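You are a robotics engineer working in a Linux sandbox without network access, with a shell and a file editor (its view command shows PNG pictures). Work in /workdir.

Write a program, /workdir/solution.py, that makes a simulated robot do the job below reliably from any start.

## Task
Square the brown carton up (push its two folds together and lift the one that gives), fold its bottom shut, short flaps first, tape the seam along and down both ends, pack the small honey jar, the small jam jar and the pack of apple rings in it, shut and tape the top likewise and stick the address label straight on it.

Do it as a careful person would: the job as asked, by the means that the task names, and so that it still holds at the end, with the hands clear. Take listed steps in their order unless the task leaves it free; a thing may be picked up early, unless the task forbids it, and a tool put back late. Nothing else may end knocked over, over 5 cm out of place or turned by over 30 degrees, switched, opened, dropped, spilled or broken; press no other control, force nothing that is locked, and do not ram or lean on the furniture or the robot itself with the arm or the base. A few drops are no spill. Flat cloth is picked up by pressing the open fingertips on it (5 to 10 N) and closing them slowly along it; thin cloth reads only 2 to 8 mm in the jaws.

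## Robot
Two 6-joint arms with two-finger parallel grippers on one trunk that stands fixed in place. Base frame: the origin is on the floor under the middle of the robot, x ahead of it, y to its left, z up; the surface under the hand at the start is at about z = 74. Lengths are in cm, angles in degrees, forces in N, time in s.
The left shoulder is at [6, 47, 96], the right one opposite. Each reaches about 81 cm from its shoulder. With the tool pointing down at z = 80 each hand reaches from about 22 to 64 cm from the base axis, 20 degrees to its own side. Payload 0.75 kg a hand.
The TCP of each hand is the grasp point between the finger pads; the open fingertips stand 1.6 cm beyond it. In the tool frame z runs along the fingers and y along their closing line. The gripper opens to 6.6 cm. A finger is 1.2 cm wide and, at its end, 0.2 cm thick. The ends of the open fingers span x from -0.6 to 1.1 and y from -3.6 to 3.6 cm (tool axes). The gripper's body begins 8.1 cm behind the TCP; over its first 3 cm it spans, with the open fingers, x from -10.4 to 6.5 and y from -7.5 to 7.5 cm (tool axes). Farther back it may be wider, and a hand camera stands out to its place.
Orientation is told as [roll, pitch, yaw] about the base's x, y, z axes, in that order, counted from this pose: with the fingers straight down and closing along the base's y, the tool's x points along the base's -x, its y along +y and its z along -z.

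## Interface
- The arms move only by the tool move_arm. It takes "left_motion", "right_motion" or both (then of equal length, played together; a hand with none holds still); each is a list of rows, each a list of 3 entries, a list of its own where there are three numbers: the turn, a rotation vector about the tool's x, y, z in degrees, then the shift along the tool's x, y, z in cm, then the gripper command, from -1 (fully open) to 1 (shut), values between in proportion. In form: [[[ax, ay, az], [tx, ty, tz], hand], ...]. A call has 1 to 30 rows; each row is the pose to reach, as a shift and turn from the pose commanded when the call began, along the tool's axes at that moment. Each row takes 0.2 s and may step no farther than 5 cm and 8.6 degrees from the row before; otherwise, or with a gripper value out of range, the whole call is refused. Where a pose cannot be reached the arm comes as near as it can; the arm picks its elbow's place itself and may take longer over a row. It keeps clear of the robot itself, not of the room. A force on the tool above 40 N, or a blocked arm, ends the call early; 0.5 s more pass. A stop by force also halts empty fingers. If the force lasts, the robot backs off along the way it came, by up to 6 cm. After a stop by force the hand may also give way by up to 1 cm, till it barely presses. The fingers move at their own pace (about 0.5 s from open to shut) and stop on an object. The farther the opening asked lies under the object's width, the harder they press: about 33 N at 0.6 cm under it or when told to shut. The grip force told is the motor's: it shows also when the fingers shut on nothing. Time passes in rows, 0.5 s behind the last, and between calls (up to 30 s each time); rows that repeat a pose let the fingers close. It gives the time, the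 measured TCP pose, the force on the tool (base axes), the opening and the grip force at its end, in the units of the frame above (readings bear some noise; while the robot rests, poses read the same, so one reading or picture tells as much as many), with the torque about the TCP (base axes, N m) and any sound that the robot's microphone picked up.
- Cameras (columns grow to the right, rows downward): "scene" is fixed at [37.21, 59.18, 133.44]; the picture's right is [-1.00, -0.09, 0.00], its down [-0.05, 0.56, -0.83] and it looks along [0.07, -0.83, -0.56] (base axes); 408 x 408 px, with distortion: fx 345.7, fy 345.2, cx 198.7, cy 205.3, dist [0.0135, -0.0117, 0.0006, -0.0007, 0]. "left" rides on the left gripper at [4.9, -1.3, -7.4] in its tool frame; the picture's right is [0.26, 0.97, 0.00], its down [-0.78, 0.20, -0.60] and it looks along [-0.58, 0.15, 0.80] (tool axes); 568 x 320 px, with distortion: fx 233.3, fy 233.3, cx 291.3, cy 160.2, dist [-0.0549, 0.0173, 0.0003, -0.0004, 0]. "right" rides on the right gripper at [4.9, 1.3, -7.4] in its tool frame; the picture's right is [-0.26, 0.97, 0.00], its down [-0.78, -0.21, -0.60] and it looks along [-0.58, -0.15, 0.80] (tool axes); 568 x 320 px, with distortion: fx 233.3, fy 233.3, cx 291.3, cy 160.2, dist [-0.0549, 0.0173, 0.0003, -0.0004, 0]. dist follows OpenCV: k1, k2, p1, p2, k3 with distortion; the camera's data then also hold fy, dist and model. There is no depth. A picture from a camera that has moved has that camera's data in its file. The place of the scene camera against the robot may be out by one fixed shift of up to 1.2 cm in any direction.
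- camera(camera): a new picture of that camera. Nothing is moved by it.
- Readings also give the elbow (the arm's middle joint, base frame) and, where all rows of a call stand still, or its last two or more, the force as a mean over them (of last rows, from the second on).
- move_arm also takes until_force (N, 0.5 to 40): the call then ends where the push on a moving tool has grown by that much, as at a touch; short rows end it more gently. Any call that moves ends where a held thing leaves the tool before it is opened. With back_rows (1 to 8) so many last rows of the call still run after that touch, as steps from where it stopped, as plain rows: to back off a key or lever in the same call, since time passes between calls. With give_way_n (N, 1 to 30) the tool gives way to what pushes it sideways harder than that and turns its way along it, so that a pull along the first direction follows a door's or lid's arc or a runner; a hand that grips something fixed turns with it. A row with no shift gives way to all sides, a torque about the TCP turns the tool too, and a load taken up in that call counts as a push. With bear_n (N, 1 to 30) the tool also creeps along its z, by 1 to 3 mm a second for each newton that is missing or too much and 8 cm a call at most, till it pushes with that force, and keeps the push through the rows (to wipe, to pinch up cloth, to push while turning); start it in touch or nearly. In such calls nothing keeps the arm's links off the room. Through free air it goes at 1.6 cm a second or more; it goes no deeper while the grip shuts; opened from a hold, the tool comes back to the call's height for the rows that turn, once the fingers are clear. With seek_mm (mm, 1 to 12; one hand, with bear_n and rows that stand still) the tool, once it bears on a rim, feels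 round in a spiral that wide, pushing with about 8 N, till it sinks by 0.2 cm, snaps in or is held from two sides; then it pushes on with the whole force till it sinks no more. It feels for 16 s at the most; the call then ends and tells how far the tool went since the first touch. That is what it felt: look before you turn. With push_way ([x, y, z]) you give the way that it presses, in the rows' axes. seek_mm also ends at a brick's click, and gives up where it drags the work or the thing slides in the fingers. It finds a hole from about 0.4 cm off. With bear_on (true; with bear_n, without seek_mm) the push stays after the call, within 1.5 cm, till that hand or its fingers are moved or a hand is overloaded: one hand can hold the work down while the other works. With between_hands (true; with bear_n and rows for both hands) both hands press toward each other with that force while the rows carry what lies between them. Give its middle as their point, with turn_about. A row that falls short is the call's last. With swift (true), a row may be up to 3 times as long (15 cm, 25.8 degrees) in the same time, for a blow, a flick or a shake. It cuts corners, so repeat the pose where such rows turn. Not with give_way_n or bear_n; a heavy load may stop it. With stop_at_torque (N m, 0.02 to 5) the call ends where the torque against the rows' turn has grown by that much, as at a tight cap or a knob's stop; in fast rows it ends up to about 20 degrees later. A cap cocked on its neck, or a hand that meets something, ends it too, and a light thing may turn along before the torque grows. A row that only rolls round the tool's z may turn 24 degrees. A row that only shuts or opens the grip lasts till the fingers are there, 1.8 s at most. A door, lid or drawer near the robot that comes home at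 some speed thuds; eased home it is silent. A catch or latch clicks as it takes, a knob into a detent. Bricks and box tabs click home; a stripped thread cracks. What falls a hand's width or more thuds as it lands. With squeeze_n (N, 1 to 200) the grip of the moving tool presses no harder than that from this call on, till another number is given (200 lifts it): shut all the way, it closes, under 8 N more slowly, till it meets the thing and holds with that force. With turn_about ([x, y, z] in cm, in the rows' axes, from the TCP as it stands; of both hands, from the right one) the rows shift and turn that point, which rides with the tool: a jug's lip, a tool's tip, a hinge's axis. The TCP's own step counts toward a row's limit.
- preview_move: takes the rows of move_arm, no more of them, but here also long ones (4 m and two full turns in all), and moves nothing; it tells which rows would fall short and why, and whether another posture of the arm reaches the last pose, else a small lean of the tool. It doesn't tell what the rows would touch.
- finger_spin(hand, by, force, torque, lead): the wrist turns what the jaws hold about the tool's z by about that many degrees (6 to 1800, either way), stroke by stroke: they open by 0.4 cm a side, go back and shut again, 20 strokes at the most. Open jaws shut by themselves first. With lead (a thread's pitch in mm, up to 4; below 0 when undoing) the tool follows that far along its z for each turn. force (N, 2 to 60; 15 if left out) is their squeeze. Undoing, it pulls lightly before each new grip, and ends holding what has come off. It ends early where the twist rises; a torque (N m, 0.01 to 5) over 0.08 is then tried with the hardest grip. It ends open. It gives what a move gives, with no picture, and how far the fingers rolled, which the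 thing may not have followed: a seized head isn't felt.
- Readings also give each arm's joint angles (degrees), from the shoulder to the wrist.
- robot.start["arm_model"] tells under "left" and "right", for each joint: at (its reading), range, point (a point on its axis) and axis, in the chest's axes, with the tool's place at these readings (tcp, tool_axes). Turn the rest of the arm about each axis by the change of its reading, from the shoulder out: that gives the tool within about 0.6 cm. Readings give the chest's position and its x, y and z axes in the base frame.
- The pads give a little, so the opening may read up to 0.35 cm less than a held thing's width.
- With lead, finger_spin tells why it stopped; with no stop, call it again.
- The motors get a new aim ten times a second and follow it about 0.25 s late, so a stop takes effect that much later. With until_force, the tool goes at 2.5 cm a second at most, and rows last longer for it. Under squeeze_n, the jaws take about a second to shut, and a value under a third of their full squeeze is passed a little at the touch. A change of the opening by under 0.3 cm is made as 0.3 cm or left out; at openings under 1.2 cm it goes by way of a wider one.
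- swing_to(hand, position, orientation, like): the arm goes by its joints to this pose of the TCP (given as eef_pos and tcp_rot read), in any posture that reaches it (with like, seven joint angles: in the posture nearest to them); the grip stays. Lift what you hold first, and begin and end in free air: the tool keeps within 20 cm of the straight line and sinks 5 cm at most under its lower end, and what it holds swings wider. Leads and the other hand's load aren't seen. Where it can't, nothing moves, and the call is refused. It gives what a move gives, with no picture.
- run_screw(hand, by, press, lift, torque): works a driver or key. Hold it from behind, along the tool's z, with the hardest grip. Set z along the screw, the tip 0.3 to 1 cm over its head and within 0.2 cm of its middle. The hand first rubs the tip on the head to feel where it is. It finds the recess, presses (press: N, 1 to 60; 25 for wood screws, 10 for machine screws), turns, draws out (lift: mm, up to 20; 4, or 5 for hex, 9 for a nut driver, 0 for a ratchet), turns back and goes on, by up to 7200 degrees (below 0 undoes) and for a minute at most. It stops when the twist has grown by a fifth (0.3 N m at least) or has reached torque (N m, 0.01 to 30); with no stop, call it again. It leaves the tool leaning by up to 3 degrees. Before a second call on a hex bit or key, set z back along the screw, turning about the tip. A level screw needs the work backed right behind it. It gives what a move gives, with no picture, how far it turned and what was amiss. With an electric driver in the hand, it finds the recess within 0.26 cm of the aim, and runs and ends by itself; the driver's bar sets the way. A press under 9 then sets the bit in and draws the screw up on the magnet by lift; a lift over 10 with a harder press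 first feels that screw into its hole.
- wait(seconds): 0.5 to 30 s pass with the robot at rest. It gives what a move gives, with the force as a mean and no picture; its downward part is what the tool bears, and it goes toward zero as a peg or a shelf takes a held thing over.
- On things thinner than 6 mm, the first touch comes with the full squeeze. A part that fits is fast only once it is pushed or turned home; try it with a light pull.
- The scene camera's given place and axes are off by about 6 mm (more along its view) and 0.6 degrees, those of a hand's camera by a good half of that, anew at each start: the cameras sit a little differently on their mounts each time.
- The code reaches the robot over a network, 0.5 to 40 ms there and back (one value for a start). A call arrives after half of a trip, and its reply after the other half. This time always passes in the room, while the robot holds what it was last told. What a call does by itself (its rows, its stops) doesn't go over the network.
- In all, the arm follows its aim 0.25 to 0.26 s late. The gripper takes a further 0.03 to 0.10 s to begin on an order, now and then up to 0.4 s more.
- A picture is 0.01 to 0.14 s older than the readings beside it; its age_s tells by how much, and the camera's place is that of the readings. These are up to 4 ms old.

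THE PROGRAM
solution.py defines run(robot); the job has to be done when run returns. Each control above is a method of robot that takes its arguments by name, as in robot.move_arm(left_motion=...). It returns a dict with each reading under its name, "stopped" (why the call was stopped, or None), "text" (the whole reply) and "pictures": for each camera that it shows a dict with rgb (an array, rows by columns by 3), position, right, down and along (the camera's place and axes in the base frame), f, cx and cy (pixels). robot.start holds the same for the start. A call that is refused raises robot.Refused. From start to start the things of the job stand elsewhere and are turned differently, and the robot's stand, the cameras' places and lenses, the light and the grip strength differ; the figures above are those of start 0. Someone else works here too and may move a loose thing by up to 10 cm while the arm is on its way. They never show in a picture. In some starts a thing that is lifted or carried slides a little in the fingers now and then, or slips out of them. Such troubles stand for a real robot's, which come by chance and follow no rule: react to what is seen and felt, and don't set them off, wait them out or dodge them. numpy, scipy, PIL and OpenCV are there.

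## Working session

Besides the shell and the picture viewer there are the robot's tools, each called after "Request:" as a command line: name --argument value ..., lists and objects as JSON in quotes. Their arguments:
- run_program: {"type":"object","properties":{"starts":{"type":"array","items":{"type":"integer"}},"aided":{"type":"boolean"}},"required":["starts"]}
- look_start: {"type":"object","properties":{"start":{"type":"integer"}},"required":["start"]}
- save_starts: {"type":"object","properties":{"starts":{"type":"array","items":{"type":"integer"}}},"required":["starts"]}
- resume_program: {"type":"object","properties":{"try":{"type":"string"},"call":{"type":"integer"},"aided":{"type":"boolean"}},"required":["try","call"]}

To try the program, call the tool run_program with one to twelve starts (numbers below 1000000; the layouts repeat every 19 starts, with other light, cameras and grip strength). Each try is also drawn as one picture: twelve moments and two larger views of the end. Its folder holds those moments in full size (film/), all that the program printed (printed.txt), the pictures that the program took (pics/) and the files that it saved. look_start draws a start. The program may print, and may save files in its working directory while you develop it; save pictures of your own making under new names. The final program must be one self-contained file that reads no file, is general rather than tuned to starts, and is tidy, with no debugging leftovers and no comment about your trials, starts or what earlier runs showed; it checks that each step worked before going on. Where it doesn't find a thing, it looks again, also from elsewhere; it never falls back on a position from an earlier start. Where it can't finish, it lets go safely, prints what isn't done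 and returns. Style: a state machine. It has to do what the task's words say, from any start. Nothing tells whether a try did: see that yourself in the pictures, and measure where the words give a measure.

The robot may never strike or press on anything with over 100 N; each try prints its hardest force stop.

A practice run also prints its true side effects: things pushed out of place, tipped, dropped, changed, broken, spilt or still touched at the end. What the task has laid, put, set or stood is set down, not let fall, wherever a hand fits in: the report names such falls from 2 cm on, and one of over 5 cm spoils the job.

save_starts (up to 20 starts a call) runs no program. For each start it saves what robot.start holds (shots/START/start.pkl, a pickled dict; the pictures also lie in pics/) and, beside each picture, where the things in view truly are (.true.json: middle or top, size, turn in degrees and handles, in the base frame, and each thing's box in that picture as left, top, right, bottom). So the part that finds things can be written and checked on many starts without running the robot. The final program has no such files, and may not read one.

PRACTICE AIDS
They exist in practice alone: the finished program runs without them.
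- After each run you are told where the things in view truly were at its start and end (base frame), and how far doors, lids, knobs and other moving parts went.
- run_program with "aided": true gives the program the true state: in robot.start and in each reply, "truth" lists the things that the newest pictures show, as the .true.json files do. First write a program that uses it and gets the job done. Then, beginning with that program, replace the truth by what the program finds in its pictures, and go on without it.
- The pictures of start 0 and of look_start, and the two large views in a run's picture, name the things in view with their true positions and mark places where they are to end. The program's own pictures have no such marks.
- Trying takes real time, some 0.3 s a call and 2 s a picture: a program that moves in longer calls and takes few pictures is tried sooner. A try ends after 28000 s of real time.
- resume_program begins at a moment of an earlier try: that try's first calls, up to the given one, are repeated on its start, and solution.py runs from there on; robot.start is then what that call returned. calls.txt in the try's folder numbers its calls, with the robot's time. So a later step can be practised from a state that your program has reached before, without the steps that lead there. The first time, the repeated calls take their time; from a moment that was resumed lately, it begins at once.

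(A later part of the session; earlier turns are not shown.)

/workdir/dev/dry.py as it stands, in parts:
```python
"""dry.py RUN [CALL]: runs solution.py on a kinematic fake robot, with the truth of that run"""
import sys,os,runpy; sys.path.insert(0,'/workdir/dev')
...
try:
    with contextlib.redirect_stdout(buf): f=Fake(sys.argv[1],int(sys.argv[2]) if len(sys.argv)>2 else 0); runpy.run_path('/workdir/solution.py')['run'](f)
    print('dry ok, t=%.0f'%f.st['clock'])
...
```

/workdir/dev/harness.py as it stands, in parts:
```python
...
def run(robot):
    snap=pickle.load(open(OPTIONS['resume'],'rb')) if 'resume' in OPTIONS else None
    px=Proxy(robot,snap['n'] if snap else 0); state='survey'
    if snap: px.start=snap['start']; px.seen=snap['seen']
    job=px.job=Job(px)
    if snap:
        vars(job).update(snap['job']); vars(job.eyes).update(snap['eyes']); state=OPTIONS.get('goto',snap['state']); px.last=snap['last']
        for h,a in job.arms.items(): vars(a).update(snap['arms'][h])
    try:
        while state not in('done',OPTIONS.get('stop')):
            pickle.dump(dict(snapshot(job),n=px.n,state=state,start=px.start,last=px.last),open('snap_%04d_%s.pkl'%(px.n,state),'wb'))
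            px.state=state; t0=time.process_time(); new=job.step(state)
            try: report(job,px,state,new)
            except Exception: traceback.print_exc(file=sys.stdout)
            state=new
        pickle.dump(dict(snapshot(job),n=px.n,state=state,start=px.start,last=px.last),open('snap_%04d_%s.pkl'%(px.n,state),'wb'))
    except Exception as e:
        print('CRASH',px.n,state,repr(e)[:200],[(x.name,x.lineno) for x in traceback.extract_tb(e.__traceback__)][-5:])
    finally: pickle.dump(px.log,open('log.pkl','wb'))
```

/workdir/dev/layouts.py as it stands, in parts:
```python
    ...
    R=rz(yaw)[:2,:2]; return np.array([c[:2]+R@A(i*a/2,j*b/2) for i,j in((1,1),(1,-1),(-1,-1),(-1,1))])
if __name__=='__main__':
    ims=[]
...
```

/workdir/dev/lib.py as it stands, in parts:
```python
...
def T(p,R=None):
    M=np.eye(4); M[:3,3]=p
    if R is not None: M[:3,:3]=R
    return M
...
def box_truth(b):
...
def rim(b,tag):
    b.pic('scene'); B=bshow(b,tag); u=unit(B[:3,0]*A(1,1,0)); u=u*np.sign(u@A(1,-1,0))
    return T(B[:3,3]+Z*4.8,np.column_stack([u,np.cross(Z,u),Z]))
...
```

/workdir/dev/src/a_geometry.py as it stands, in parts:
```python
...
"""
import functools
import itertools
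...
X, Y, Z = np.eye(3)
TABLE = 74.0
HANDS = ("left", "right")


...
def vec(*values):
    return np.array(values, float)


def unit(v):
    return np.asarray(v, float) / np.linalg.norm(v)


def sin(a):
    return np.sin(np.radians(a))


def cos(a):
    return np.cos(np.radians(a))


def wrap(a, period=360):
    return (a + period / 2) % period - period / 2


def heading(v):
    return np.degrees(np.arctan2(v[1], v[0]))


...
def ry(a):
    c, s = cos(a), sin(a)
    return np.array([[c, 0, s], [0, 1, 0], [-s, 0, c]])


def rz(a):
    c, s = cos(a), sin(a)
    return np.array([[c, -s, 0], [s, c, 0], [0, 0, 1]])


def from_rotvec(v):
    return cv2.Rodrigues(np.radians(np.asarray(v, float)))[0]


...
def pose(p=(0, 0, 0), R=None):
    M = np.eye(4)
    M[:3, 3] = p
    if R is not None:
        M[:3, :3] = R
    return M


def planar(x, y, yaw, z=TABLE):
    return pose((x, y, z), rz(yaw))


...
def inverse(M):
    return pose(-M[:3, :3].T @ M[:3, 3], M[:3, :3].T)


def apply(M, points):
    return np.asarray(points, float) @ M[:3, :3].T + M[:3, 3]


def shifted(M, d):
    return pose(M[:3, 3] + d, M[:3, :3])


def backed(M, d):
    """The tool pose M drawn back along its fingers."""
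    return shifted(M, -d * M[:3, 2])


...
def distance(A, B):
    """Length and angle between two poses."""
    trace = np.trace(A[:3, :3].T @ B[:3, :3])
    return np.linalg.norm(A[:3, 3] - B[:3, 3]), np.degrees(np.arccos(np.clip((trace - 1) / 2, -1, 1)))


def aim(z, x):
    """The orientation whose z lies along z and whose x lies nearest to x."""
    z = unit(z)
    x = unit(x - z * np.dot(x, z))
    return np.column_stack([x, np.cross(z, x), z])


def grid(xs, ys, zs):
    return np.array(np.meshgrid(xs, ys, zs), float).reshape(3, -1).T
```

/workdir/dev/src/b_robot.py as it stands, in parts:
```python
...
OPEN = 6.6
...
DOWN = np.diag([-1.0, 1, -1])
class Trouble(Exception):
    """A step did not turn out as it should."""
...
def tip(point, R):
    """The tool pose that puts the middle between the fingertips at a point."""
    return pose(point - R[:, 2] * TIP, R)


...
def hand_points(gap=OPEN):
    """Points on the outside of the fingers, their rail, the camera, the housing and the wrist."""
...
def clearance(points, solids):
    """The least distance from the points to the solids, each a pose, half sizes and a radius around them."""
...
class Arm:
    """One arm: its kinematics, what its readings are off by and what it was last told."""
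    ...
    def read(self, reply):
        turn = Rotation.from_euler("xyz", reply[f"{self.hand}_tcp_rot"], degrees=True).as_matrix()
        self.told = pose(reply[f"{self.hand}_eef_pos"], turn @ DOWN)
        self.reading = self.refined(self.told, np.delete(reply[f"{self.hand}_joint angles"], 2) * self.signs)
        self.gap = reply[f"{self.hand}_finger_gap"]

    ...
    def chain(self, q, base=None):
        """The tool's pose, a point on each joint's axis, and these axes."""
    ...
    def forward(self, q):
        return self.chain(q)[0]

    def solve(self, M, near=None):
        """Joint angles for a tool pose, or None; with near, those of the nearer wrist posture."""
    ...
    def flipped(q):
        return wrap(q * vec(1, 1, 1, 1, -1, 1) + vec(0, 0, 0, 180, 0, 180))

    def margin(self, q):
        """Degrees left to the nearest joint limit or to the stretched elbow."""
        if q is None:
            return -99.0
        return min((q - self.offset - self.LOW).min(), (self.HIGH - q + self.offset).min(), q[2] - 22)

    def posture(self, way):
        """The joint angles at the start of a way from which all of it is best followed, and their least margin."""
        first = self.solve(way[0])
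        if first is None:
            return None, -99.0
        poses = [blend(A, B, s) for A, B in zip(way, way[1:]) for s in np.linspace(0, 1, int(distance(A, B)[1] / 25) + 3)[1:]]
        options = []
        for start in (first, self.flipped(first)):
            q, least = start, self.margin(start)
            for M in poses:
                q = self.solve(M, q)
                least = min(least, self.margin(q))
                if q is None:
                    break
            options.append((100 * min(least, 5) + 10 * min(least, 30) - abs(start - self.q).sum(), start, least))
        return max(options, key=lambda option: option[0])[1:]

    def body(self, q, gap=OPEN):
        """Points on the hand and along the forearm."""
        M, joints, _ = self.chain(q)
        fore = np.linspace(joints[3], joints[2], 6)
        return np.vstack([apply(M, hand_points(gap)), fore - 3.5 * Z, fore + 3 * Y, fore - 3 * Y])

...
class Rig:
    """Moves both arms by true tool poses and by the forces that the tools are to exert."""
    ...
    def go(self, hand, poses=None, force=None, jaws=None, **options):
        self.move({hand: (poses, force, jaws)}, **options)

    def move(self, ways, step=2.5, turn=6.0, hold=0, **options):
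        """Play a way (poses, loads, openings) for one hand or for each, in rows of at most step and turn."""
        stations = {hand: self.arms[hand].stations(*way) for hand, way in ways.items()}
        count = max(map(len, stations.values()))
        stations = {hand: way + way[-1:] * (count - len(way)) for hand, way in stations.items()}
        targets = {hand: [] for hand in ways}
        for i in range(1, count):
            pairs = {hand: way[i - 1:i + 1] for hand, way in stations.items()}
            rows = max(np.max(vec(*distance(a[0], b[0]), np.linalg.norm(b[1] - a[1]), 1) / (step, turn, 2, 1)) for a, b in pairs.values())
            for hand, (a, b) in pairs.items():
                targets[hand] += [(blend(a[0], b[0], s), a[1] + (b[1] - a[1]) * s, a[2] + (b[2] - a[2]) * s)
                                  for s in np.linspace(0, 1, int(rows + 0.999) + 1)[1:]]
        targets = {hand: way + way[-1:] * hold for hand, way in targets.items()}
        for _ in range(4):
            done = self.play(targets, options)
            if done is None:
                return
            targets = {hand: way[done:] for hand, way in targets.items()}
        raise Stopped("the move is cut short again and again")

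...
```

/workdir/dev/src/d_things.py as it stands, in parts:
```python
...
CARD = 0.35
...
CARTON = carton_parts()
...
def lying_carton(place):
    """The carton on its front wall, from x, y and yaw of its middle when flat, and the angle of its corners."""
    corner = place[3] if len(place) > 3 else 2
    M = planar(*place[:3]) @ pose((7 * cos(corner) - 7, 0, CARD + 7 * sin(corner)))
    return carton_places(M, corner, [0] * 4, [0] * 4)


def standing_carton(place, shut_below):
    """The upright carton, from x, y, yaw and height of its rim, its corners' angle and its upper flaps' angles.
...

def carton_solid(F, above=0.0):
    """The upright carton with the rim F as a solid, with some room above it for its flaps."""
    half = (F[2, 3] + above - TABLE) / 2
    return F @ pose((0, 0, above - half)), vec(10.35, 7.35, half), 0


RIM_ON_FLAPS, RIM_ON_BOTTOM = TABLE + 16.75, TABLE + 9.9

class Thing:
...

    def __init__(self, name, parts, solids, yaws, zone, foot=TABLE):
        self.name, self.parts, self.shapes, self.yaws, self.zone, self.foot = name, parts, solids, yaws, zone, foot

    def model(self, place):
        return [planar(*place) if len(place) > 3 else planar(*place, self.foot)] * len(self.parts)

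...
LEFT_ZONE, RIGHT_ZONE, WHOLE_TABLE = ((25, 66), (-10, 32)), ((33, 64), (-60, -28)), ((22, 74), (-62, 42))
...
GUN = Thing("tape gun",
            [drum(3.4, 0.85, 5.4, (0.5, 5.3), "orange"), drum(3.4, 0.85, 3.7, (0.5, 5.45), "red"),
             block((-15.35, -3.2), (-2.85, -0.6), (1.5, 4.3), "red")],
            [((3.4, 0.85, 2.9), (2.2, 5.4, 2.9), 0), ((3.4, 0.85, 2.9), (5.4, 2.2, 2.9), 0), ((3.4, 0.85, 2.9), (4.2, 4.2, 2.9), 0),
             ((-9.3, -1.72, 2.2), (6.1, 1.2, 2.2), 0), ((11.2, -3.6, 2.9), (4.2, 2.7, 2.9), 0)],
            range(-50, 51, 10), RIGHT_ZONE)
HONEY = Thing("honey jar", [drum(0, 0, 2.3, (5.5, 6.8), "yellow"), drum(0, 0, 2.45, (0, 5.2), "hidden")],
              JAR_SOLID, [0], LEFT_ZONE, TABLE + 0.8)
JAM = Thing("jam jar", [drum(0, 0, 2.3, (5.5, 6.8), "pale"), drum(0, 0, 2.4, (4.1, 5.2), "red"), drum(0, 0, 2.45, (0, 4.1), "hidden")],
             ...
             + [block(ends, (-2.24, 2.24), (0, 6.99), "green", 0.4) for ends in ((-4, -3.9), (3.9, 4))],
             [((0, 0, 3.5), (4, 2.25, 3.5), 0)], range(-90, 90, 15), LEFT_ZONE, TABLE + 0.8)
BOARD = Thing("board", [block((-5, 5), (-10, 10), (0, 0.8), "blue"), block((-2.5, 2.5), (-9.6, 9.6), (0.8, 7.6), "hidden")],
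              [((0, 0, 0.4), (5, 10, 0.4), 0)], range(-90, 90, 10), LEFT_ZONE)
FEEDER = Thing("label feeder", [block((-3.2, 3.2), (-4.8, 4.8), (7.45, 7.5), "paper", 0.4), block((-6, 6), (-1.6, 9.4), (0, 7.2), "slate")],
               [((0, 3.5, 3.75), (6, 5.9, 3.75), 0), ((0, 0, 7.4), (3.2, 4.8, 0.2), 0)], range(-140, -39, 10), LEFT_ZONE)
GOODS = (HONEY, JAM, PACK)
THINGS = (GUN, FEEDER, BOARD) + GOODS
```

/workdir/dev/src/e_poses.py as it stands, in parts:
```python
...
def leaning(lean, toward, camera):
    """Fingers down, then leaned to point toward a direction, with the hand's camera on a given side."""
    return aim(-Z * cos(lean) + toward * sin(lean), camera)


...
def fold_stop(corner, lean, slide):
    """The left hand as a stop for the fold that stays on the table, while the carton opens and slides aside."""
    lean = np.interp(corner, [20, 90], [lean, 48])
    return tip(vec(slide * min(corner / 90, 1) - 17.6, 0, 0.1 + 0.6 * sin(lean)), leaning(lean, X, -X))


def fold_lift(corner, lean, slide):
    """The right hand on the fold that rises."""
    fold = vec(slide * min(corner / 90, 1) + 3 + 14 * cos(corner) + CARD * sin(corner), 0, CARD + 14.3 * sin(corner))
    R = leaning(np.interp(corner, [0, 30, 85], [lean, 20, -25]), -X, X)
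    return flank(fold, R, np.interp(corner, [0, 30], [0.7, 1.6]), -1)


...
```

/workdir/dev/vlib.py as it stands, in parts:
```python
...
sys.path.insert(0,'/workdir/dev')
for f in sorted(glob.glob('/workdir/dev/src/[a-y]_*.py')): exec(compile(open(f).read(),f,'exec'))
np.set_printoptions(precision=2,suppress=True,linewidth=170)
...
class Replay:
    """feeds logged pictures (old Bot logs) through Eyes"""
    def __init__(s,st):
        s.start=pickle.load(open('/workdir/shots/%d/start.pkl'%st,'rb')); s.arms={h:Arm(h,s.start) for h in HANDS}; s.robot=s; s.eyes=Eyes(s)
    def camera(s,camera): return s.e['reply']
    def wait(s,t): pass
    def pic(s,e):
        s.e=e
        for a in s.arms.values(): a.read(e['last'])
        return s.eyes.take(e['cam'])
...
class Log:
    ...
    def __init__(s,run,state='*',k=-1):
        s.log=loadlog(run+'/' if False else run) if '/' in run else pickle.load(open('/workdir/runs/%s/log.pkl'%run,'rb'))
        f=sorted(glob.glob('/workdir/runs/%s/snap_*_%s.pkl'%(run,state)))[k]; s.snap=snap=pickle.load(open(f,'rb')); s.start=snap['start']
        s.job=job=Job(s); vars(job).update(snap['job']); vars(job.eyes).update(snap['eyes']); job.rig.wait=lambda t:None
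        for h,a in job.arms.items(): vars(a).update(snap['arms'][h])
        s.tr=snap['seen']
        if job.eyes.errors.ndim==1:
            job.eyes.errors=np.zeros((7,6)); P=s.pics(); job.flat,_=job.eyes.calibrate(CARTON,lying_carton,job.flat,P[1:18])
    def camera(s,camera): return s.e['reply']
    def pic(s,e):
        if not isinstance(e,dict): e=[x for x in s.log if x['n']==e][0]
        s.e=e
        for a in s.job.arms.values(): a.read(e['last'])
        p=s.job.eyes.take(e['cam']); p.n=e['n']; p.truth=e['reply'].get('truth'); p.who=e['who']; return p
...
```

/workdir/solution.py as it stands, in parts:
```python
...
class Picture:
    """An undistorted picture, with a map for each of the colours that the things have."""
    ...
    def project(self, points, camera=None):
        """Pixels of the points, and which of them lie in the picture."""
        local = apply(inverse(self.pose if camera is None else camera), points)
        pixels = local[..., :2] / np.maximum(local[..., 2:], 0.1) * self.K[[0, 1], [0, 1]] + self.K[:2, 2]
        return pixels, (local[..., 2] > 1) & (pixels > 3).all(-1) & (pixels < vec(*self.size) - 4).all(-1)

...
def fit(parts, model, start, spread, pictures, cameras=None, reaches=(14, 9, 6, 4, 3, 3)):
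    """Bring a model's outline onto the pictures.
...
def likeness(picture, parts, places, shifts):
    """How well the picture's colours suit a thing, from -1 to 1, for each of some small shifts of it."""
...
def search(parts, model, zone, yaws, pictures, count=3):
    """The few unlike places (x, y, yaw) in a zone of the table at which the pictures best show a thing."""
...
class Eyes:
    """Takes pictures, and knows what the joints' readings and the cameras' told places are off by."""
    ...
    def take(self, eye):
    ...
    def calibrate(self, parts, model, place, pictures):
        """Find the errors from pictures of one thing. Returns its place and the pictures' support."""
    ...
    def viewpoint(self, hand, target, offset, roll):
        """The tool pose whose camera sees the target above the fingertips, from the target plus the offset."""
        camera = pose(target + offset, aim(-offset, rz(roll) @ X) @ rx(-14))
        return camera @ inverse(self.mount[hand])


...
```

View /workdir/start0/pics/000_scene.png

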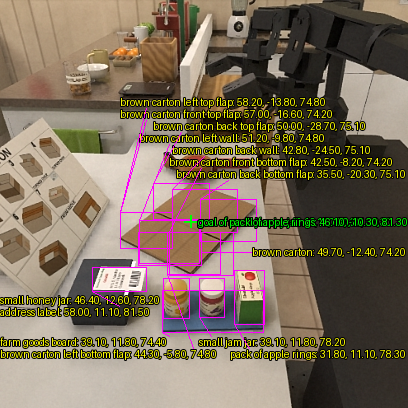

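```bash
cd /workdir/dev
git -C /workdir status >/dev/null 2>&1 || echo nogit; mkdir -p /workdir/dev/old; mv src/f_job.py old/f_job_v1.py
python3 - <<'E'
import re
p='/workdir/dev/src/b_robot.py'; s=open(p).read()
s=s.replace('''    def posture(self, way):''','''    def slack(self, M):
        """Degrees by which a pose lies within reach and away from the straight wrist."""
        q = self.solve(M)
        return -99.0 if q is None else min(self.margin(q * (1, 1, 1, 0, 1, 0)), q[4] - 6)

    def posture(self, way):''')
s=s.replace('''    def move(self, ways,''','''    def glide(self, hand, M, **options):
        """Carry something to a pose along the way on which the joints turn evenly."""
        arm = self.arms[hand]
        self.go(hand, arm.between(arm.goal, M, arm.q), turn=8, **options)

    def move(self, ways,''')
s=s.replace('''    def body(self, q, gap=OPEN):''','''    def between(self, A, B, near=None):
        """The poses from A to B on which the joints turn evenly."""
        a, b = self.solve(A, near), self.solve(B)
        if a is None or b is None:
            raise Trouble(f"the {self.hand} hand does not reach {B[:3, 3].round()}")
        b = min(b, self.flipped(b), key=lambda q: abs(q - a).sum() - 50 * min(self.margin(q), 0))
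        return [self.forward(q) for q in np.linspace(a, b, int(abs(b - a).max() / 12) + 3)]

    def body(self, q, gap=OPEN):''')
open(p,'w').write(s)
p='/workdir/dev/src/a_geometry.py'; s=open(p).read()
s=s.replace("import functools","import collections\nimport functools")
s=s.rstrip('\n')+'''


def best_of(candidates, cost, rooms, enough):
    """The candidate that leaves most room, counted up to enough, for the least cost; and that room.

    rooms(candidate) yields the room that is left in each respect.
    """
    best, best_room, best_value = None, -99.0, -np.inf
    for candidate in sorted(candidates, key=cost):
        room, price = enough, cost(candidate)
        if room - price <= best_value:
            break
        for value in rooms(candidate):
            room = min(room, value)
            if room - price <= best_value:
                break
        else:
            best, best_room, best_value = candidate, room, room - price
    return best, best_room
'''
open(p,'w').write(s)
p='/workdir/dev/src/d_things.py'; s=open(p).read()
a=s.index('def carton_solid'); b=s.index('RIM_ON_FLAPS')
s=s[:a]+'''def carton_points(places):
    return np.vstack([apply(M, part.points[::3]) for part, M in zip(CARTON, places)])


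def carton_solid(places):
    """A block around the whole carton."""
    points = apply(inverse(places[0]), carton_points(places))
    return places[0] @ pose((points.min(0) + points.max(0)) / 2), np.ptp(points, axis=0) / 2, 0


'''+s[b:]
open(p,'w').write(s)
E
cat > src/f_bench.py <<'E'
# ---------------------------------------------------------------- getting about and finding things

TABLE_TOP = (pose((40, 0, TABLE - 10)), vec(60, 100, 10), 0)
FURNITURE = [(pose((-10, 0, 60)), vec(25, 70, 23.5), 0),  # the robot's base
             (pose((86, -12, 80)), vec(18, 32, 24), 0)]  # the placard behind the work
WORK_ZONE = vec(40, -16, 82)


def supported(support, least=25):
    """Whether enough of an outline was found where the model puts it."""
    found, open_view = np.sum(support, axis=0)
    return found >= least and found >= 0.55 * open_view


class Bench:
    """The robot together with what it knows of the things on the table."""

    def __init__(self, robot):
        self.rig = Rig(robot)
        self.arms = self.rig.arms
        self.eyes = Eyes(self.rig)
        self.perches = {}
        self.places = {}  # of the things, by name
        self.flat = None  # the carton's place as long as it lies
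        self.box = None  # and once it stands
        self.bottom_shut = False

    # ------------------------------------------------------------ room to move

    def solids(self, without=()):
        return FURNITURE + [solid for thing in THINGS if thing.name in self.places and thing not in without
                            for solid in thing.solids(self.places[thing.name])]

    def standing(self, place):
        return standing_carton(place, self.bottom_shut)

    def carton_solids(self):
        if self.box is not None:
            return [carton_solid(self.standing(self.box))]
        return [] if self.flat is None else [carton_solid(lying_carton(self.flat))]

    def room(self, hand, poses, solids, gap=OPEN):
        """The least room that a hand has at some poses; six degrees of reach count as a centimetre."""
        slack = min(self.arms[hand].slack(M) for M in poses) / 6
        return min(slack, clearance(np.vstack([apply(M, hand_points(gap)) for M in poses]), solids))

    def travel(self, hand, way):
        other = self.arms[HANDS[hand == "left"]]
        M, joints, _ = other.chain(other.q)
        fore = pose((joints[2] + joints[3]) / 2, aim(joints[3] - joints[2], Z + X))
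        body = [(M @ pose((-3, 0, -14)), vec(10, 7.5, 6.5), 1), (M @ pose((0, 0, -3)), vec(2, 4, 4.6), 1), (fore, vec(0, 0, 15), 5)]
        self.rig.travel(hand, way, [TABLE_TOP] + self.solids() + self.carton_solids() + body)

    def open_air(self, hand, M, floor=93):
        """Whether a pose is easy to take and well above everything on the table."""
        arm = self.arms[hand]
        q, points = arm.solve(M), apply(M, hand_points())
        return arm.margin(q) > 8 and q[4] > 20 and points[:, 2].min() > floor and 16 < points[:, 0].min() and points[:, 0].max() < 60

    def choose_perches(self, scene):
        """For each idle hand a pose from which it sees the work without hiding it from the scene camera."""
        zone = cv2.convexHull(scene.project(grid([26, 56], [-38, 0], [TABLE, 91]))[0].astype(np.float32))
        for hand, ys in (("left", (36, 44, 52)), ("right", (-28, -34))):
            arm, options = self.arms[hand], []
            for offset in grid([-20, -10, 0, 10], ys, [22, 30, 38, 46]):
                for roll in heading(offset) + vec(40, 90, 140):
                    M = self.eyes.viewpoint(hand, WORK_ZONE, offset, roll)
                    if self.open_air(hand, M, 98):
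                        q = arm.solve(M)
                        pixels = scene.project(np.vstack([arm.body(q), np.linspace(arm.shoulder, arm.chain(q)[1][2], 12)]))[0]
                        inside = vec(*(cv2.pointPolygonTest(zone, (float(u), float(v)), True) for u, v in pixels))
                        options.append((np.maximum(inside + 12, 0).mean() + np.linalg.norm(offset) / 20 + abs(q[[3, 5]]).sum() / 300, M))
            self.perches[hand] = min(options, key=lambda option: option[0])[1]

    def perched(self, hand):
        return np.all(vec(*distance(self.arms[hand].tool, self.perches[hand])) < (5, 12))

    def park(self, *hands):
        for hand in hands:
            if not self.perched(hand):
                self.travel(hand, [self.perches[hand]])
            if self.arms[hand].jaws != OPEN:
                self.rig.go(hand, jaws=OPEN, hold=1)

    # ------------------------------------------------------------ looking

    def look(self):
        """Pictures from the scene camera and from each hand that rests on its perch."""
        return [self.eyes.take(eye) for eye in ["scene"] + [hand for hand in HANDS if self.perched(hand)]]

    def views(self, hand, target, count, reach=(34, 44), seed=0):
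        """Pictures of a target from postures that differ as much as they can."""
        arm, chance, options = self.arms[hand], np.random.default_rng(seed), []
        floor = 93 if self.box is None else 102
        for _ in range(900):
            offset = rz(chance.uniform(0, 360)) @ ry(chance.uniform(0, 45)) @ Z * chance.uniform(*reach)
            M = self.eyes.viewpoint(hand, target, offset, chance.uniform(0, 360))
            if self.open_air(hand, M, floor):
                options.append((M, arm.solve(M) * (2, 1, 1, 1, 1.5, 0.4)))
        chosen = options[:1]
        while 0 < len(chosen) < count:
            chosen.append(max(options, key=lambda option: min(np.linalg.norm(option[1] - q) for _, q in chosen)))
        pictures = []
        for M, _ in sorted(chosen, key=lambda option: option[1][5]):
            self.travel(hand, [M])
            pictures.append(self.eyes.take(hand))
        return pictures

    def find_flat(self, pictures):
        """The place of the flat carton, or None."""
        options = [fit(CARTON, lying_carton, place, (3, 3, 8), pictures, reaches=(22, 14, 9, 6, 4, 3))
                   for place in search(CARTON, lying_carton, ((30, 66), (-40, 10)), range(-150, -29, 10), pictures)]
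        place, _, support = max(options, key=lambda option: option[2][:, 0].sum())
        return place if supported(support, 50) else None

    def find_carton(self, model, guess, spread, others=()):
        """The carton's place near a guess, or else anywhere around it; others are further shapes that it may have."""
        pictures = self.look()
        place, _, support = fit(CARTON, model, guess, spread, pictures)
        if support[:, 0].sum() < 0.7 * support[:, 1].sum():
            options = [(place, None, support)]
            for shape in [guess[3:], *others]:
                starts = search(CARTON, lambda p: model(np.r_[p, shape]), [(middle - 15, middle + 15) for middle in guess[:2]],
                                guess[2] + np.arange(-45, 46, 15), pictures, 2)
                options += [fit(CARTON, model, np.r_[start, shape], spread, pictures) for start in starts]
            place, _, support = max(options, key=lambda option: option[2][:, 0].sum())
        if not supported(support):
            raise Trouble("the carton is not found")
        return place

    def find_lying(self):
        """Renew the place of the lying carton and return its frame."""
        self.flat = self.find_carton(lying_carton, self.flat, (2, 2, 5, 10), [[2], [45], [90]])
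        return planar(*self.flat[:3])

    def find_standing(self):
        """Renew the place of the standing carton and return the frame of its rim."""
        guess = np.r_[self.box[:3], RIM_ON_BOTTOM if self.bottom_shut else RIM_ON_FLAPS, self.box[4:]]
        self.box = self.find_carton(self.standing, guess, (2, 2, 5, 0.15, 3, 10, 10, 10, 10))
        return planar(*self.box[:4])

    def refine(self, thing, place, pictures, spread=(1.5, 1.5, 10, 0.4), reaches=(9, 6, 4, 3, 3)):
        """The thing's place near the given one, and how well the pictures support it."""
        place, _, support = fit(thing.parts, thing.model, place, spread, pictures, reaches=reaches)
        alike = np.mean([likeness(picture, thing.parts, thing.model(place), np.zeros((1, 3))) for picture in pictures])
        return place, max(alike, 0) * support[:, 0].sum()

    def find_things(self, things, hand):
        """Look for things where they were last or where such things stand, then all over the table."""
        missing = list(things)
        for attempt in range(3):
            known = [self.places[thing.name][:2] for thing in missing if thing.name in self.places]
            target = np.mean(known or np.transpose(missing[0].zone), axis=0)
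            pictures = [self.eyes.take("scene")] + self.views(hand, vec(*target, 78), 4, (32 + 4 * attempt, 40 + 4 * attempt), attempt)
            for thing in list(missing):
                zone = [(middle - 15, middle + 15) for middle in self.places[thing.name][:2]] if thing.name in self.places else thing.zone
                starts = search(thing.parts, thing.model, WHOLE_TABLE if attempt == 2 else zone, thing.yaws, pictures)
                place, quality = max((self.refine(thing, np.r_[start, thing.foot], pictures) for start in starts), key=lambda option: option[1])
                if quality > thing.quality:
                    self.places[thing.name] = place
                    missing.remove(thing)
            self.park(hand)
            if not missing:
                return
        raise Trouble("not found: " + ", ".join(thing.name for thing in missing))

    def close_look(self, thing, hand):
        """Renew a thing's place from the hand that hovers over it. Returns by how much that moves it."""
        before = self.places[thing.name]
        pictures = [self.eyes.take("scene"), self.eyes.take(hand)]
        place, quality = self.refine(thing, before, pictures, (1, 1, 5, 0.1), (14, 9, 6, 4, 3))
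        if quality < thing.quality / 4:
            self.find_things([thing], hand)
            raise Trouble(f"the {thing.name} had to be looked for anew")
        self.places[thing.name] = place
        return planar(*place) @ inverse(planar(*before))

    def grip(self, hand, squeeze, low, high):
        """Shut a hand on something whose width lies between low and high."""
        self.rig.go(hand, jaws=0, hold=6, squeeze_n=squeeze)
        self.check_grip(hand, low, high)

    def check_grip(self, hand, low, high):
        if not low <= self.arms[hand].gap <= high:
            raise Trouble(f"the {hand} hand reads {self.arms[hand].gap} cm, not {low} to {high}")
E
python3 - <<'E'
p='/workdir/dev/src/d_things.py'; s=open(p).read()
s=s.replace('''    def __init__(self, name, parts, solids, yaws, zone, foot=TABLE):
        self.name, self.parts, self.shapes, self.yaws, self.zone, self.foot = name, parts, solids, yaws, zone, foot
''','''    def __init__(self, name, parts, solids, yaws, zone, quality, foot=TABLE):
        self.name, self.parts, self.shapes, self.yaws, self.zone, self.foot = name, parts, solids, yaws, zone, foot
        self.quality = quality  # that a find must have to be believed
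''')
s=s.replace("range(-50, 51, 10), RIGHT_ZONE)","range(-50, 51, 10), RIGHT_ZONE, 100)")
s=s.replace("JAR_SOLID, [0], LEFT_ZONE, TABLE + 0.8)","JAR_SOLID, [0], LEFT_ZONE, 20, TABLE + 0.8)")
s=s.replace("range(-90, 90, 15), LEFT_ZONE, TABLE + 0.8)","range(-90, 90, 15), LEFT_ZONE, 35, TABLE + 0.8)")
s=s.replace("range(-90, 90, 10), LEFT_ZONE)","range(-90, 90, 10), LEFT_ZONE, 45)")
s=s.replace("range(-140, -39, 10), LEFT_ZONE)","range(-140, -39, 10), LEFT_ZONE, 25)")
open(p,'w').write(s)
E
cat > src/g_job.py <<'E'
# ---------------------------------------------------------------- the job

FLAT_EDGE = np.vstack([grid(np.linspace(-17, 17, 18), [-12, 12], [0.5]), grid([-17, 17], np.linspace(-12, 12, 13), [0.5])])


class Job(Bench):
    """The state machine. Each state is a method that returns the name of the next one."""

    def __init__(self, robot):
        super().__init__(robot)
        self.visits = collections.Counter()

    def run(self):
        state = "survey"
        while state != "done":
            state = self.step(state)

    def step(self, state):
        self.visits[state] += 1
        return getattr(self, state)()

    # ------------------------------------------------------------ taking stock

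    def survey(self):
        """Learn from views of the flat carton what the arms and cameras are off by."""
        self.choose_perches(self.eyes.take("scene"))
        self.park(*HANDS)
        pictures = self.look()
        place = next((place for place in (self.find_flat([picture]) for picture in pictures) if place is not None), None)
        if place is None:
            raise Trouble("the carton is not found")
        for hand in HANDS:
            pictures += self.views(hand, vec(*place[:2], TABLE), 8)
            self.park(hand)
        pictures.append(self.eyes.take("scene"))
        place, support = self.eyes.calibrate(CARTON, lying_carton, place, pictures)
        if not supported(support) or not supported(support[-1:]):
            raise Trouble("the views of the carton do not agree")
        self.flat = np.r_[place, 2]
        return "take_stock"

    def take_stock(self):
        self.find_things([GUN], "right")
        self.find_things([FEEDER, BOARD, *GOODS], "left")
        return "align"

    # ------------------------------------------------------------ squaring the carton up

    def squaring_choices(self, C):
        """For the carton lying at C: the room and the best choice of the right lean, the left lean and the slide."""
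        solids = self.solids()
        room, right = max((min(self.room("right", [C @ fold_lift(0, lean, 0)], solids, HALF_OPEN), 2), lean) for lean in (20, 25))
        yield room, right
        room, left = max((min(self.room("left", [C @ fold_stop(0, lean, 0)], solids, HALF_OPEN), 2), lean) for lean in (16, 20, 26, 32))
        yield room, left
        overbent = apply(C, carton_points(lying_carton((0, 0, 0, 135))))
        yield max((min(self.room("left", [C @ fold_stop(corner, left, slide) for corner in (45, 65, 85)], solids, HALF_OPEN),
                       self.room("right", [C @ fold_lift(corner, right, slide) for corner in (12, 30, 135)], solids, HALF_OPEN),
                       clearance(overbent + slide * C[:3, 0], solids), self.flap_pinch(C @ pose((slide - 7, 0, 0)))[0], 2) - abs(slide - 8) / 99,
                   slide) for slide in (4, 8, 12))

    def flap_pinch(self, T):
        """The room and the pose for taking the uppermost bottom flap of the tube that lies at T."""
        options = [T @ tip(vec(0, -6.7, 14.5), rz(turn) @ aim(Y, X)) for turn in (0, 15, 30)]
        return max(((min(self.room("right", [M, backed(M, 7)], self.solids(), 5.3), 2), M) for M in options), key=lambda option: option[0])

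    def align(self):
        """Slide the flat carton to where both hands have room at its folds."""
        C = self.find_lying()
        here, solids = self.flat[:3], self.solids()
        now = min(clearance(apply(C, FLAT_EDGE), solids), 0.8)

        def rooms(place):
            yield 2.5 + min(clearance(apply(planar(*(here + (place - here) * s)), FLAT_EDGE), solids) - now for s in (1, 0.7, 0.35)) * 5
            yield from (room for room, _ in self.squaring_choices(planar(*place)))

        places = [here] + list(grid(np.arange(36, 55, 1.5), np.arange(-32, -4, 1.5), range(-132, -47, 6)))
        target, _ = best_of(places, lambda place: 0.02 * np.linalg.norm((place - here) * (1, 1, 0.3)) + 0.7 * (place is not here), rooms, 2)
        if target is here or self.flat[3] > 12 or self.visits["align"] > 4:
            return "square"
        contact = apply(C, (2, 0, 2 * CARD))
        ahead, D = unit((contact - self.arms["right"].shoulder) * (1, 1, 0)), planar(*target) @ inverse(C)
        options = [tip(contact + 0.6 * sin(lean) * Z, leaning(lean, ahead, -ahead)) for lean in (0, 12, 24)]
        M = max(options, key=lambda M: min(self.room("right", [M, D @ M], solids), 2))
        way = [planar(*(here + (target - here) * s)) @ inverse(C) @ M for s in np.linspace(0, 1, 5)]
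        pull = way[-1][:3, 3] - M[:3, 3]
        self.travel("right", [backed(M, 9)] + way)
        self.rig.go("right", backed(M, 1.5))
        self.rig.go("right", M, -14 * Z, step=0.5)
        self.rig.go("right", way, -14 * Z + 5 * pull / max(np.linalg.norm(pull), 3), step=1, turn=3, hold=1)
        self.rig.go("right", [backed(way[-1], 1), backed(way[-1], 9)], 0)
        self.flat = np.r_[target, 2]
        self.park("right")
        return "align"

    def square(self):
        """Push the folds together, lift the right one and bend the tube over so far that it springs back square."""
        C = self.find_lying()
        start, u = self.flat[3], C[:3, 0]
        if start > 82:
            return "stand_up"
        right, left, slide = (choice for _, choice in self.squaring_choices(C))
        start = start if start > 8 else 0
        C = C @ pose((-slide * start / 90, 0, 0))
        stop, lift = (lambda corner: C @ fold_stop(corner, left, slide)), (lambda corner: C @ fold_lift(corner, right, slide))
        ready = {"left": shifted(stop(start), -0.8 * u), "right": shifted(lift(start), 1.2 * u)}
        self.travel("left", [backed(ready["left"], 12), ready["left"], stop(85)])
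        self.travel("right", [backed(ready["right"], 12), ready["right"], lift(45), lift(140)])
        self.rig.move({hand: (backed(M, 1.5), 0, HALF_OPEN) for hand, M in ready.items()})
        self.rig.move({hand: (M, -2 * Z, None) for hand, M in ready.items()}, step=0.5, hold=1)
        corners = [start] + [corner for corner in (5, 8, 12, 17, 24, 32, 45, 60, 75, 85) if corner > start + 3]
        pushes = np.interp(corners, [5, 12, 17, 24, 32, 45, 75], [33, 24, 17, 11, 8, 6, 4])
        ways = {"left": ([stop(corner) for corner in corners], [u * min(push, 19) - 4 * Z for push in pushes]),
                "right": ([lift(corner) for corner in corners], [-u * push - Z * np.interp(corner, [30, 85], [0, 5]) for corner, push in zip(corners, pushes)])}
        self.rig.move({hand: (poses[0], 3 * unit(loads[0] * (1, 1, 0)) - Z, None) for hand, (poses, loads) in ways.items()}, step=0.5)
        for part in (slice(0, 1), slice(1, 2), slice(2, 4), slice(4, None)):
            if corners[part]:
                self.rig.move({hand: (poses[part], loads[part], None) for hand, (poses, loads) in ways.items()}, step=0.5, hold=1)
        self.rig.go("right", lift(95), -3 * u - 8 * Z, step=0.5)
        self.rig.go("left", [backed(stop(85), 3), shifted(backed(stop(85), 4), 12 * Z), shifted(backed(stop(85), 8), 22 * Z)], 0)
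        self.rig.go("right", [lift(corner) for corner in (105, 120, 135, 143)], -2 * u - 8 * Z, step=0.5, hold=3)
        self.rig.go("right", [shifted(lift(corner), u + Z) for corner in (135, 120, 105, 90)] + [backed(lift(85), 12)], 0, step=1.5)
        self.flat = np.r_[self.flat[:2] + u[:2] * slide * (1 - start / 90), self.flat[2], 88]
        self.park(*HANDS)
        return "square"

    def stand_up(self):
        return "done"


def run(robot):
    Job(robot).run()
E
cat > build.py <<'E'
"""build.py [--final] [stop=STATE] [resume=RUN:STATE[:k]] [key=value ...]"""
import sys,glob,pickle,re
def source():
    s=''.join(open(f).read().rstrip('\n')+'\n\n\n' for f in sorted(glob.glob('/workdir/dev/src/*.py'))).rstrip('\n')+'\n'
    return s.replace('\n\n\n    ','\n\n    ')
if __name__=='__main__':
    s=source()
    if '--final' not in sys.argv:
        o=dict(a.split('=',1) for a in sys.argv[1:])
        if 'resume' in o:
            r=o['resume'].split(':'); f=sorted(glob.glob('/workdir/runs/%s/snap_*_%s.pkl'%(r[0],r[1])))[int(r[2]) if len(r)>2 else 0]
            o['resume']=f; print('resume',r[0],'call',int(f.split('snap_')[1].split('_')[0]))
        s+='\n\nOPTIONS=%r\n'%o+open('/workdir/dev/harness.py').read()
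    open('/workdir/solution.py','w').write(s); compile(s,'solution.py','exec')
E
python3 - <<'E'
p='/workdir/dev/vlib.py'; s=open(p).read()
s=s.replace("for f in sorted(glob.glob('/workdir/dev/src/[a-y]_*.py')): exec(compile(open(f).read(),f,'exec'))","import build as _b; _s=_b.source(); open('/tmp/src.py','w').write(_s); exec(compile(_s,'/tmp/src.py','exec'))")
a=s.index("        if job.eyes.errors.ndim==1:"); b=s.index("    def camera(s,camera): return s.e['reply']\n    def pic(s,e):\n        if not")
s=s[:a]+s[b:]
open(p,'w').write(s)
E
cat > dry2.py <<'E'
"""dry2.py LAYOUTS [stop=STATE] [v=1]: kinematic dry run with perfect perception; prints least room/margins per state"""
exec(open('/workdir/dev/vlib.py').read())
import traceback
LAY=pickle.load(open('/workdir/dev/layouts.pkl','rb')); O=dict(a.split('=') for a in sys.argv[2:])
ST0=pickle.load(open('/workdir/shots/0/start.pkl','rb'))
class Fake:
    class Refused(Exception): pass
    def __init__(s):
        s.start=ST0; s.st={k:v for k,v in ST0.items() if k!='pictures'}; s.k={h:Arm(h,ST0) for h in HANDS}; s.q={h:a.q for h,a in s.k.items()}; s.cmd={h:a.told for h,a in s.k.items()}; s.n=0; s.reset(); s.job=None
    def reset(s): s.worst={}
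    def note(s,k,v):
        if v<s.worst.get(k,(99,))[0]:
            fr=sys._getframe(1); w=''
            while fr:
                if fr.f_code.co_name==s.state: w=fr.f_lineno
                fr=fr.f_back
            s.worst[k]=v,w
    def rep(s): s.n+=1; return dict(s.st,text='',stopped=None)
    def put(s,h,q):
        a=s.k[h]; s.q[h]=q; M=a.forward(q); s.st[h+'_eef_pos']=M[:3,3]; s.st[h+'_tcp_rot']=Rotation.from_matrix(M[:3,:3]@DOWN).as_euler('xyz',degrees=True); s.st[h+'_joint angles']=np.insert(q*a.signs,2,0)
        s.note('lim'+h[0],a.margin(q)); s.note('q5'+h[0],abs(q[4]))
        if s.job.places: s.note('room'+h[0],clearance(a.body(q,s.job.arms[h].jaws),s.job.solids(s.without())))
        o=HANDS[h=='left']; P,Q=a.body(q)[::2],s.k[o].body(s.q[o])[::2]; s.note('hands',np.linalg.norm(P[:,None]-Q,axis=2).min())
    def without(s): return {'take_gun':[GUN],'tape':[GUN],'return_gun':[GUN],'hand_over':GOODS,'put_in':GOODS,'label':[FEEDER]}.get(s.state,())
    def move_arm(s,left_motion=None,right_motion=None,**k):
        ms={h:m for h,m in(('left',left_motion),('right',right_motion)) if m}; C=dict(s.cmd)
        for i in range(len(next(iter(ms.values())))):
            for h,m in ms.items():
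                s.cmd[h]=M=C[h]@pose(m[i][1],from_rotvec(m[i][0])); q=s.k[h].solve(M,s.q[h])
                if q is None: s.note('unreach'+h[0],-1); continue
                s.note('jump'+h[0],40-abs(q-s.q[h]).max()); s.put(h,q-Arm.SAG); s.st[h+'_finger_gap']=3.3*(1-m[i][2])
        return s.rep()
    def swing_to(s,hand,position,orientation,like):
        s.cmd[hand]=M=pose(position,Rotation.from_euler('xyz',orientation,degrees=True).as_matrix()@DOWN); q0=s.q[hand]; q=s.k[hand].solve(M,np.delete(like,2)*s.k[hand].signs)
        for x in np.linspace(q0,q,6)[1:]:
            w=s.worst.get('q5'+hand[0]); s.put(hand,x); s.worst.pop('q5'+hand[0],0)
            if w: s.worst['q5'+hand[0]]=w
        return s.rep()
    def wait(s,seconds): return s.rep()
class Dry(Job):
    def look(s): return []
    def find_carton(s,model,guess,spread,others=()): return np.array(guess,float)
    def close_look(s,thing,hand): return np.eye(4)
    def check_grip(s,*a): pass
    def find_things(s,*a): pass
exec(open('/workdir/dev/dryhooks.py').read())
for st in (range(19) if sys.argv[1]=='all' else map(int,sys.argv[1].split(','))):
    f=Fake(); job=f.job=Dry(f); f.state='park'; job.choose_perches(Picture('scene',ST0['pictures']['scene'])); job.park(*HANDS)
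    job.places={k:np.array(v) for k,v in LAY[st]['places'].items()}; job.flat=np.r_[LAY[st]['flat'],2]; state='align'; t0=time.time(); out=[]
    if 'goto' in O: state=O['goto']; prepare(job,state)
    try:
        while state not in('done',O.get('stop')):
            f.state=state; f.reset(); t1=time.time(); new=job.step(state)
            bad=['%s %.1f@%s'%(k,*v) for k,v in f.worst.items() if v[0]<{'lim':3,'q5':10,'roo':.4,'han':3,'jum':15,'unr':0}[k[:3] if k[:2]!='q5' else 'q5']]
            info=describe(job,state,new)
            if bad or info or 'v' in O: out.append('%s%s%s%s'%(state,info,' [%s]'%', '.join(bad) if bad else '',' %.0fs'%(time.time()-t1) if time.time()-t1>8 else ''))
            state=new
    except Exception as e: out.append('FAIL %s %r %s'%(state,e,[x.lineno for x in traceback.extract_tb(e.__traceback__)][2:]))
    print(st,' | '.join(out),'n=%d'%f.n,flush=True)
E
cat > dryhooks.py <<'E'
def prepare(job,state): pass
def describe(job,state,new):
    if state=='align' and new=='square': return ' %s %s'%(job.flat[:3].round(),' '.join('%.1f/%d'%c for c in job.squaring_choices(planar(*job.flat[:3]))))
    return ''
E
cd /workdir; time python3 dev/dry2.py all
```

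```text
nogit
0 align [ 50. -17. -72.] 2.0/20 1.9/16 1.9/8 | square [roomr 0.4@1259] n=29
1 align [ 40. -20. -48.] 1.4/25 2.0/32 1.8/8 | square [roomr 0.0@1268] n=28
2 align [ 40. -24. -48.] 2.0/25 2.0/32 2.0/4 n=29
3 align [ 38. -16. -48.] 1.7/20 1.9/16 1.8/8 | square [roomr -0.0@1259] n=29
4 align [ 44.  -8. -48.] 0.9/20 2.0/20 0.5/4 | FAIL square Trouble('the right hand does not reach [ 59. -25.  86.]') [1258, 1015, 443] n=12
5 align [ 42. -20. -78.] 2.0/20 2.0/16 2.0/8 n=28
6 align [ 50. -14. -72.] 1.9/20 2.0/16 2.0/8 n=29
7 align [ 42. -22. -48.] 2.0/20 2.0/32 2.0/8 n=28
8 align [ 44. -22. -90.] 1.5/20 1.8/26 1.6/4 n=29
9 align [ 40. -26. -48.] 1.9/20 2.0/32 1.9/4 n=29
10 align [ 51. -10. -78.] 0.1/20 0.7/20 0.1/12 | FAIL square Trouble('the right hand does not reach [ 53. -21. 100.]') [1272, 375, 396, 404, 321] n=23
11 align [  44.   -8. -102.] 2.0/20 1.2/16 1.5/12 n=33
12 align [ 39. -20. -48.] 2.0/20 2.0/20 2.0/8 n=28
13 align [  43.  -15. -107.] 1.9/20 1.3/26 0.8/4 n=25
14 align [ 40. -18. -48.] 1.8/20 2.0/32 1.8/12 | square [roomr 0.1@1259] n=28
15 align [ 39. -16. -48.] 1.4/20 2.0/20 1.6/8 | square [roomr -0.0@1259] n=30
16 align [ 40. -26. -48.] 0.6/25 1.1/20 0.7/8 | square [liml 2.5@1268, rooml 0.1@1260, roomr -0.2@1268] n=30
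17 align [ 40. -22. -48.] 2.0/25 2.0/32 2.0/8 n=28
18 align [ 44. -11. -96.] 1.7/20 2.0/16 2.0/8 n=33
real	1m59.573s
user	1m53.242s
sys	0m0.377s
```

```bash
cd /workdir/dev; python3 - <<'E'
p='/workdir/dev/src/g_job.py'; s=open(p).read()
s=s.replace('''            yield 2.5 + min(''','''            yield apply(planar(*place), grid([-19], [-2, 2], [0]))[:, 0].min() - TABLE_EDGE + 1
            yield 2.5 + min(''')
open(p,'w').write(s)
p='/workdir/dev/src/a_geometry.py'; s=open(p).read()
s=s.replace("TABLE = 74.0\n","TABLE = 74.0\nTABLE_EDGE = 27.0  # the table begins at this x or nearer\n")
open(p,'w').write(s)
E
cat > report.py <<'E'
TRUE={'tape gun':'red tape gun','honey jar':'small honey jar','jam jar':'small jam jar','pack of apple rings':'pack of apple rings','board':'farm goods board','label feeder':'address label'}
def tb(tr): return L.box_truth(type('T',(),dict(truth=list(tr.values()) if isinstance(tr,dict) else tr)))
def f1(v): return '('+' '.join('%.1f'%x for x in v)+')'
def f0(v): return '('+' '.join('%.0f'%x for x in v)+')'
def true_box(job,tr):
    """true carton in my frame: B, corner, flaps dict"""
    tr=list(tr.values()) if isinstance(tr,dict) else tr
    B,th=tb(tr)
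    if B is None: return None,th,{}
    return job.dev_T@B,th,{t['name'][13:-5]:t['now'] for t in tr if t['name'].endswith('flap')}
def true_standing(job,tr,yaw):
    B,th,fl=true_box(job,tr)
    if B is None: return None
    up=B[2,1]>0; u=B[:3,0]*np.sign(cos(heading(B[:3,0])-yaw)); w=np.cross(Z,u); side='top' if up else 'bottom'
    names=[{(2,1):'back',(2,-1):'front',(0,1):'right',(0,-1):'left'}[(int(abs(d@B[:3,:3]).argmax()),int(np.sign((d@B[:3,:3])[abs(d@B[:3,:3]).argmax()])))] for d in(w,u,-w,-u)]
    return np.r_[B[:2,3],heading(u),B[2,3]+4.8,th if up else 180-th,[fl.get(n+' '+side,np.nan) for n in names]],np.degrees(np.arccos(min(abs(B[2,1]),1)))
def box_line(job,tr):
    if job.box is None:
        B,th,_=true_box(job,tr)
        if B is None: return ''
        c=B[:3,3]-B[:3,0]*(7*cos(th)-7); t=vec(c[0],c[1],heading(B[:3,0]),th); return ' true%s err%s'%(f1(t),f1(job.flat-t))
    t=true_standing(job,tr,job.box[2])
    if t is None: return ''
    t,tilt=t; return ' true%s%s%s err%s%s'%(f1(t[:3]),f0(t[4:]),' TILT%.0f'%tilt if tilt>3 else '',f1((job.box-t)[:3]),f0((job.box-t)[4:]))
def thing_err(job,n,t):
    p=job.places[n]; return vec(*(p[:2]-apply(job.dev_T,t['centre'])[:2]),0 if 'jar' in n else wrap(p[2]-t['yaw']-heading(job.dev_T[:,0]),180))
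def report(job,px,state,new):
    s='%d %s>%s'%(px.n,state,new)
    if px.seen and job.flat is not None:
        if state=='survey':
            B,_=tb(px.seen); job.dev_T=planar(*job.flat[:3])@inverse(planar(B[0,3],B[1,3],heading(B[:3,0]))); s+=' off%s'%f1(job.flat[:3]-(B[0,3],B[1,3],heading(B[:3,0])))
        if state=='take_stock':
            for n in job.places:
                if TRUE[n] in px.seen:
                    e=thing_err(job,n,px.seen[TRUE[n]])
                    if abs(e*(1,1,.2)).max()>.5: s+=' %s%s'%(n.split()[0],f1(e))
    print(s+''.join(px.notes)); px.notes.clear()
def hook_job(job,px):
    """prints the error of each carton measurement"""
    px.notes=[]
    def wrapped(name):
        f=getattr(type(job),name)
        def g(self,*a,**k):
            r=f(self,*a,**k)
            if px.seen and hasattr(job,'dev_T'): px.notes.append(box_line(job,px.seen))
            return r
        setattr(type(job),name,g)
    for n in('find_lying','find_standing'): wrapped(n)
E
python3 - <<'E'
p='/workdir/dev/harness.py'; s=open(p).read()
s=s.replace("    job=px.job=Job(px)\n","    job=px.job=Job(px); hook_job(job,px)\n")
s=s.replace("print('CRASH',px.n,state,","print(''.join(px.notes),'CRASH',px.n,state,")
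open(p,'w').write(s)
E
cd /workdir; python3 dev/dry2.py 0,1,2,3,7,9,12,14,15,16,17 ; python3 dev/build.py
```

```text
0 align [ 50. -17. -72.] 2.0/20 1.9/16 1.9/8 | square [roomr 0.4@1261] n=29
1 align [ 42. -20. -48.] 2.0/20 1.6/32 1.3/12 | square [rooml 0.0@1270] n=28
2 align [ 44. -24. -48.] 2.0/20 2.0/26 1.9/4 | square [roomr -0.7@1260] n=30
3 align [ 48. -14. -66.] 1.6/20 2.0/16 1.3/12 | square [roomr 0.3@1261] n=28
7 align [ 44. -22. -48.] 2.0/20 2.0/32 1.9/8 | square [roomr -0.7@1260] n=29
9 align [ 42. -26. -48.] 1.9/20 2.0/32 1.8/4 n=29
12 align [ 44. -22. -48.] 2.0/20 2.0/32 1.9/8 | square [roomr -0.7@1260] n=29
14 align [ 42. -18. -48.] 1.9/20 2.0/32 1.8/12 n=28
15 align [ 44. -14. -48.] 1.8/20 2.0/26 0.9/8 | square [roomr -0.7@1260] n=31
16 align [ 40. -26. -48.] 0.6/25 1.1/20 0.7/8 | square [liml 2.5@1270, rooml 0.1@1262, roomr -0.2@1270] n=30
17 align [ 44. -24. -48.] 1.9/20 2.0/32 2.0/4 | square [roomr -0.7@1260] n=30
```

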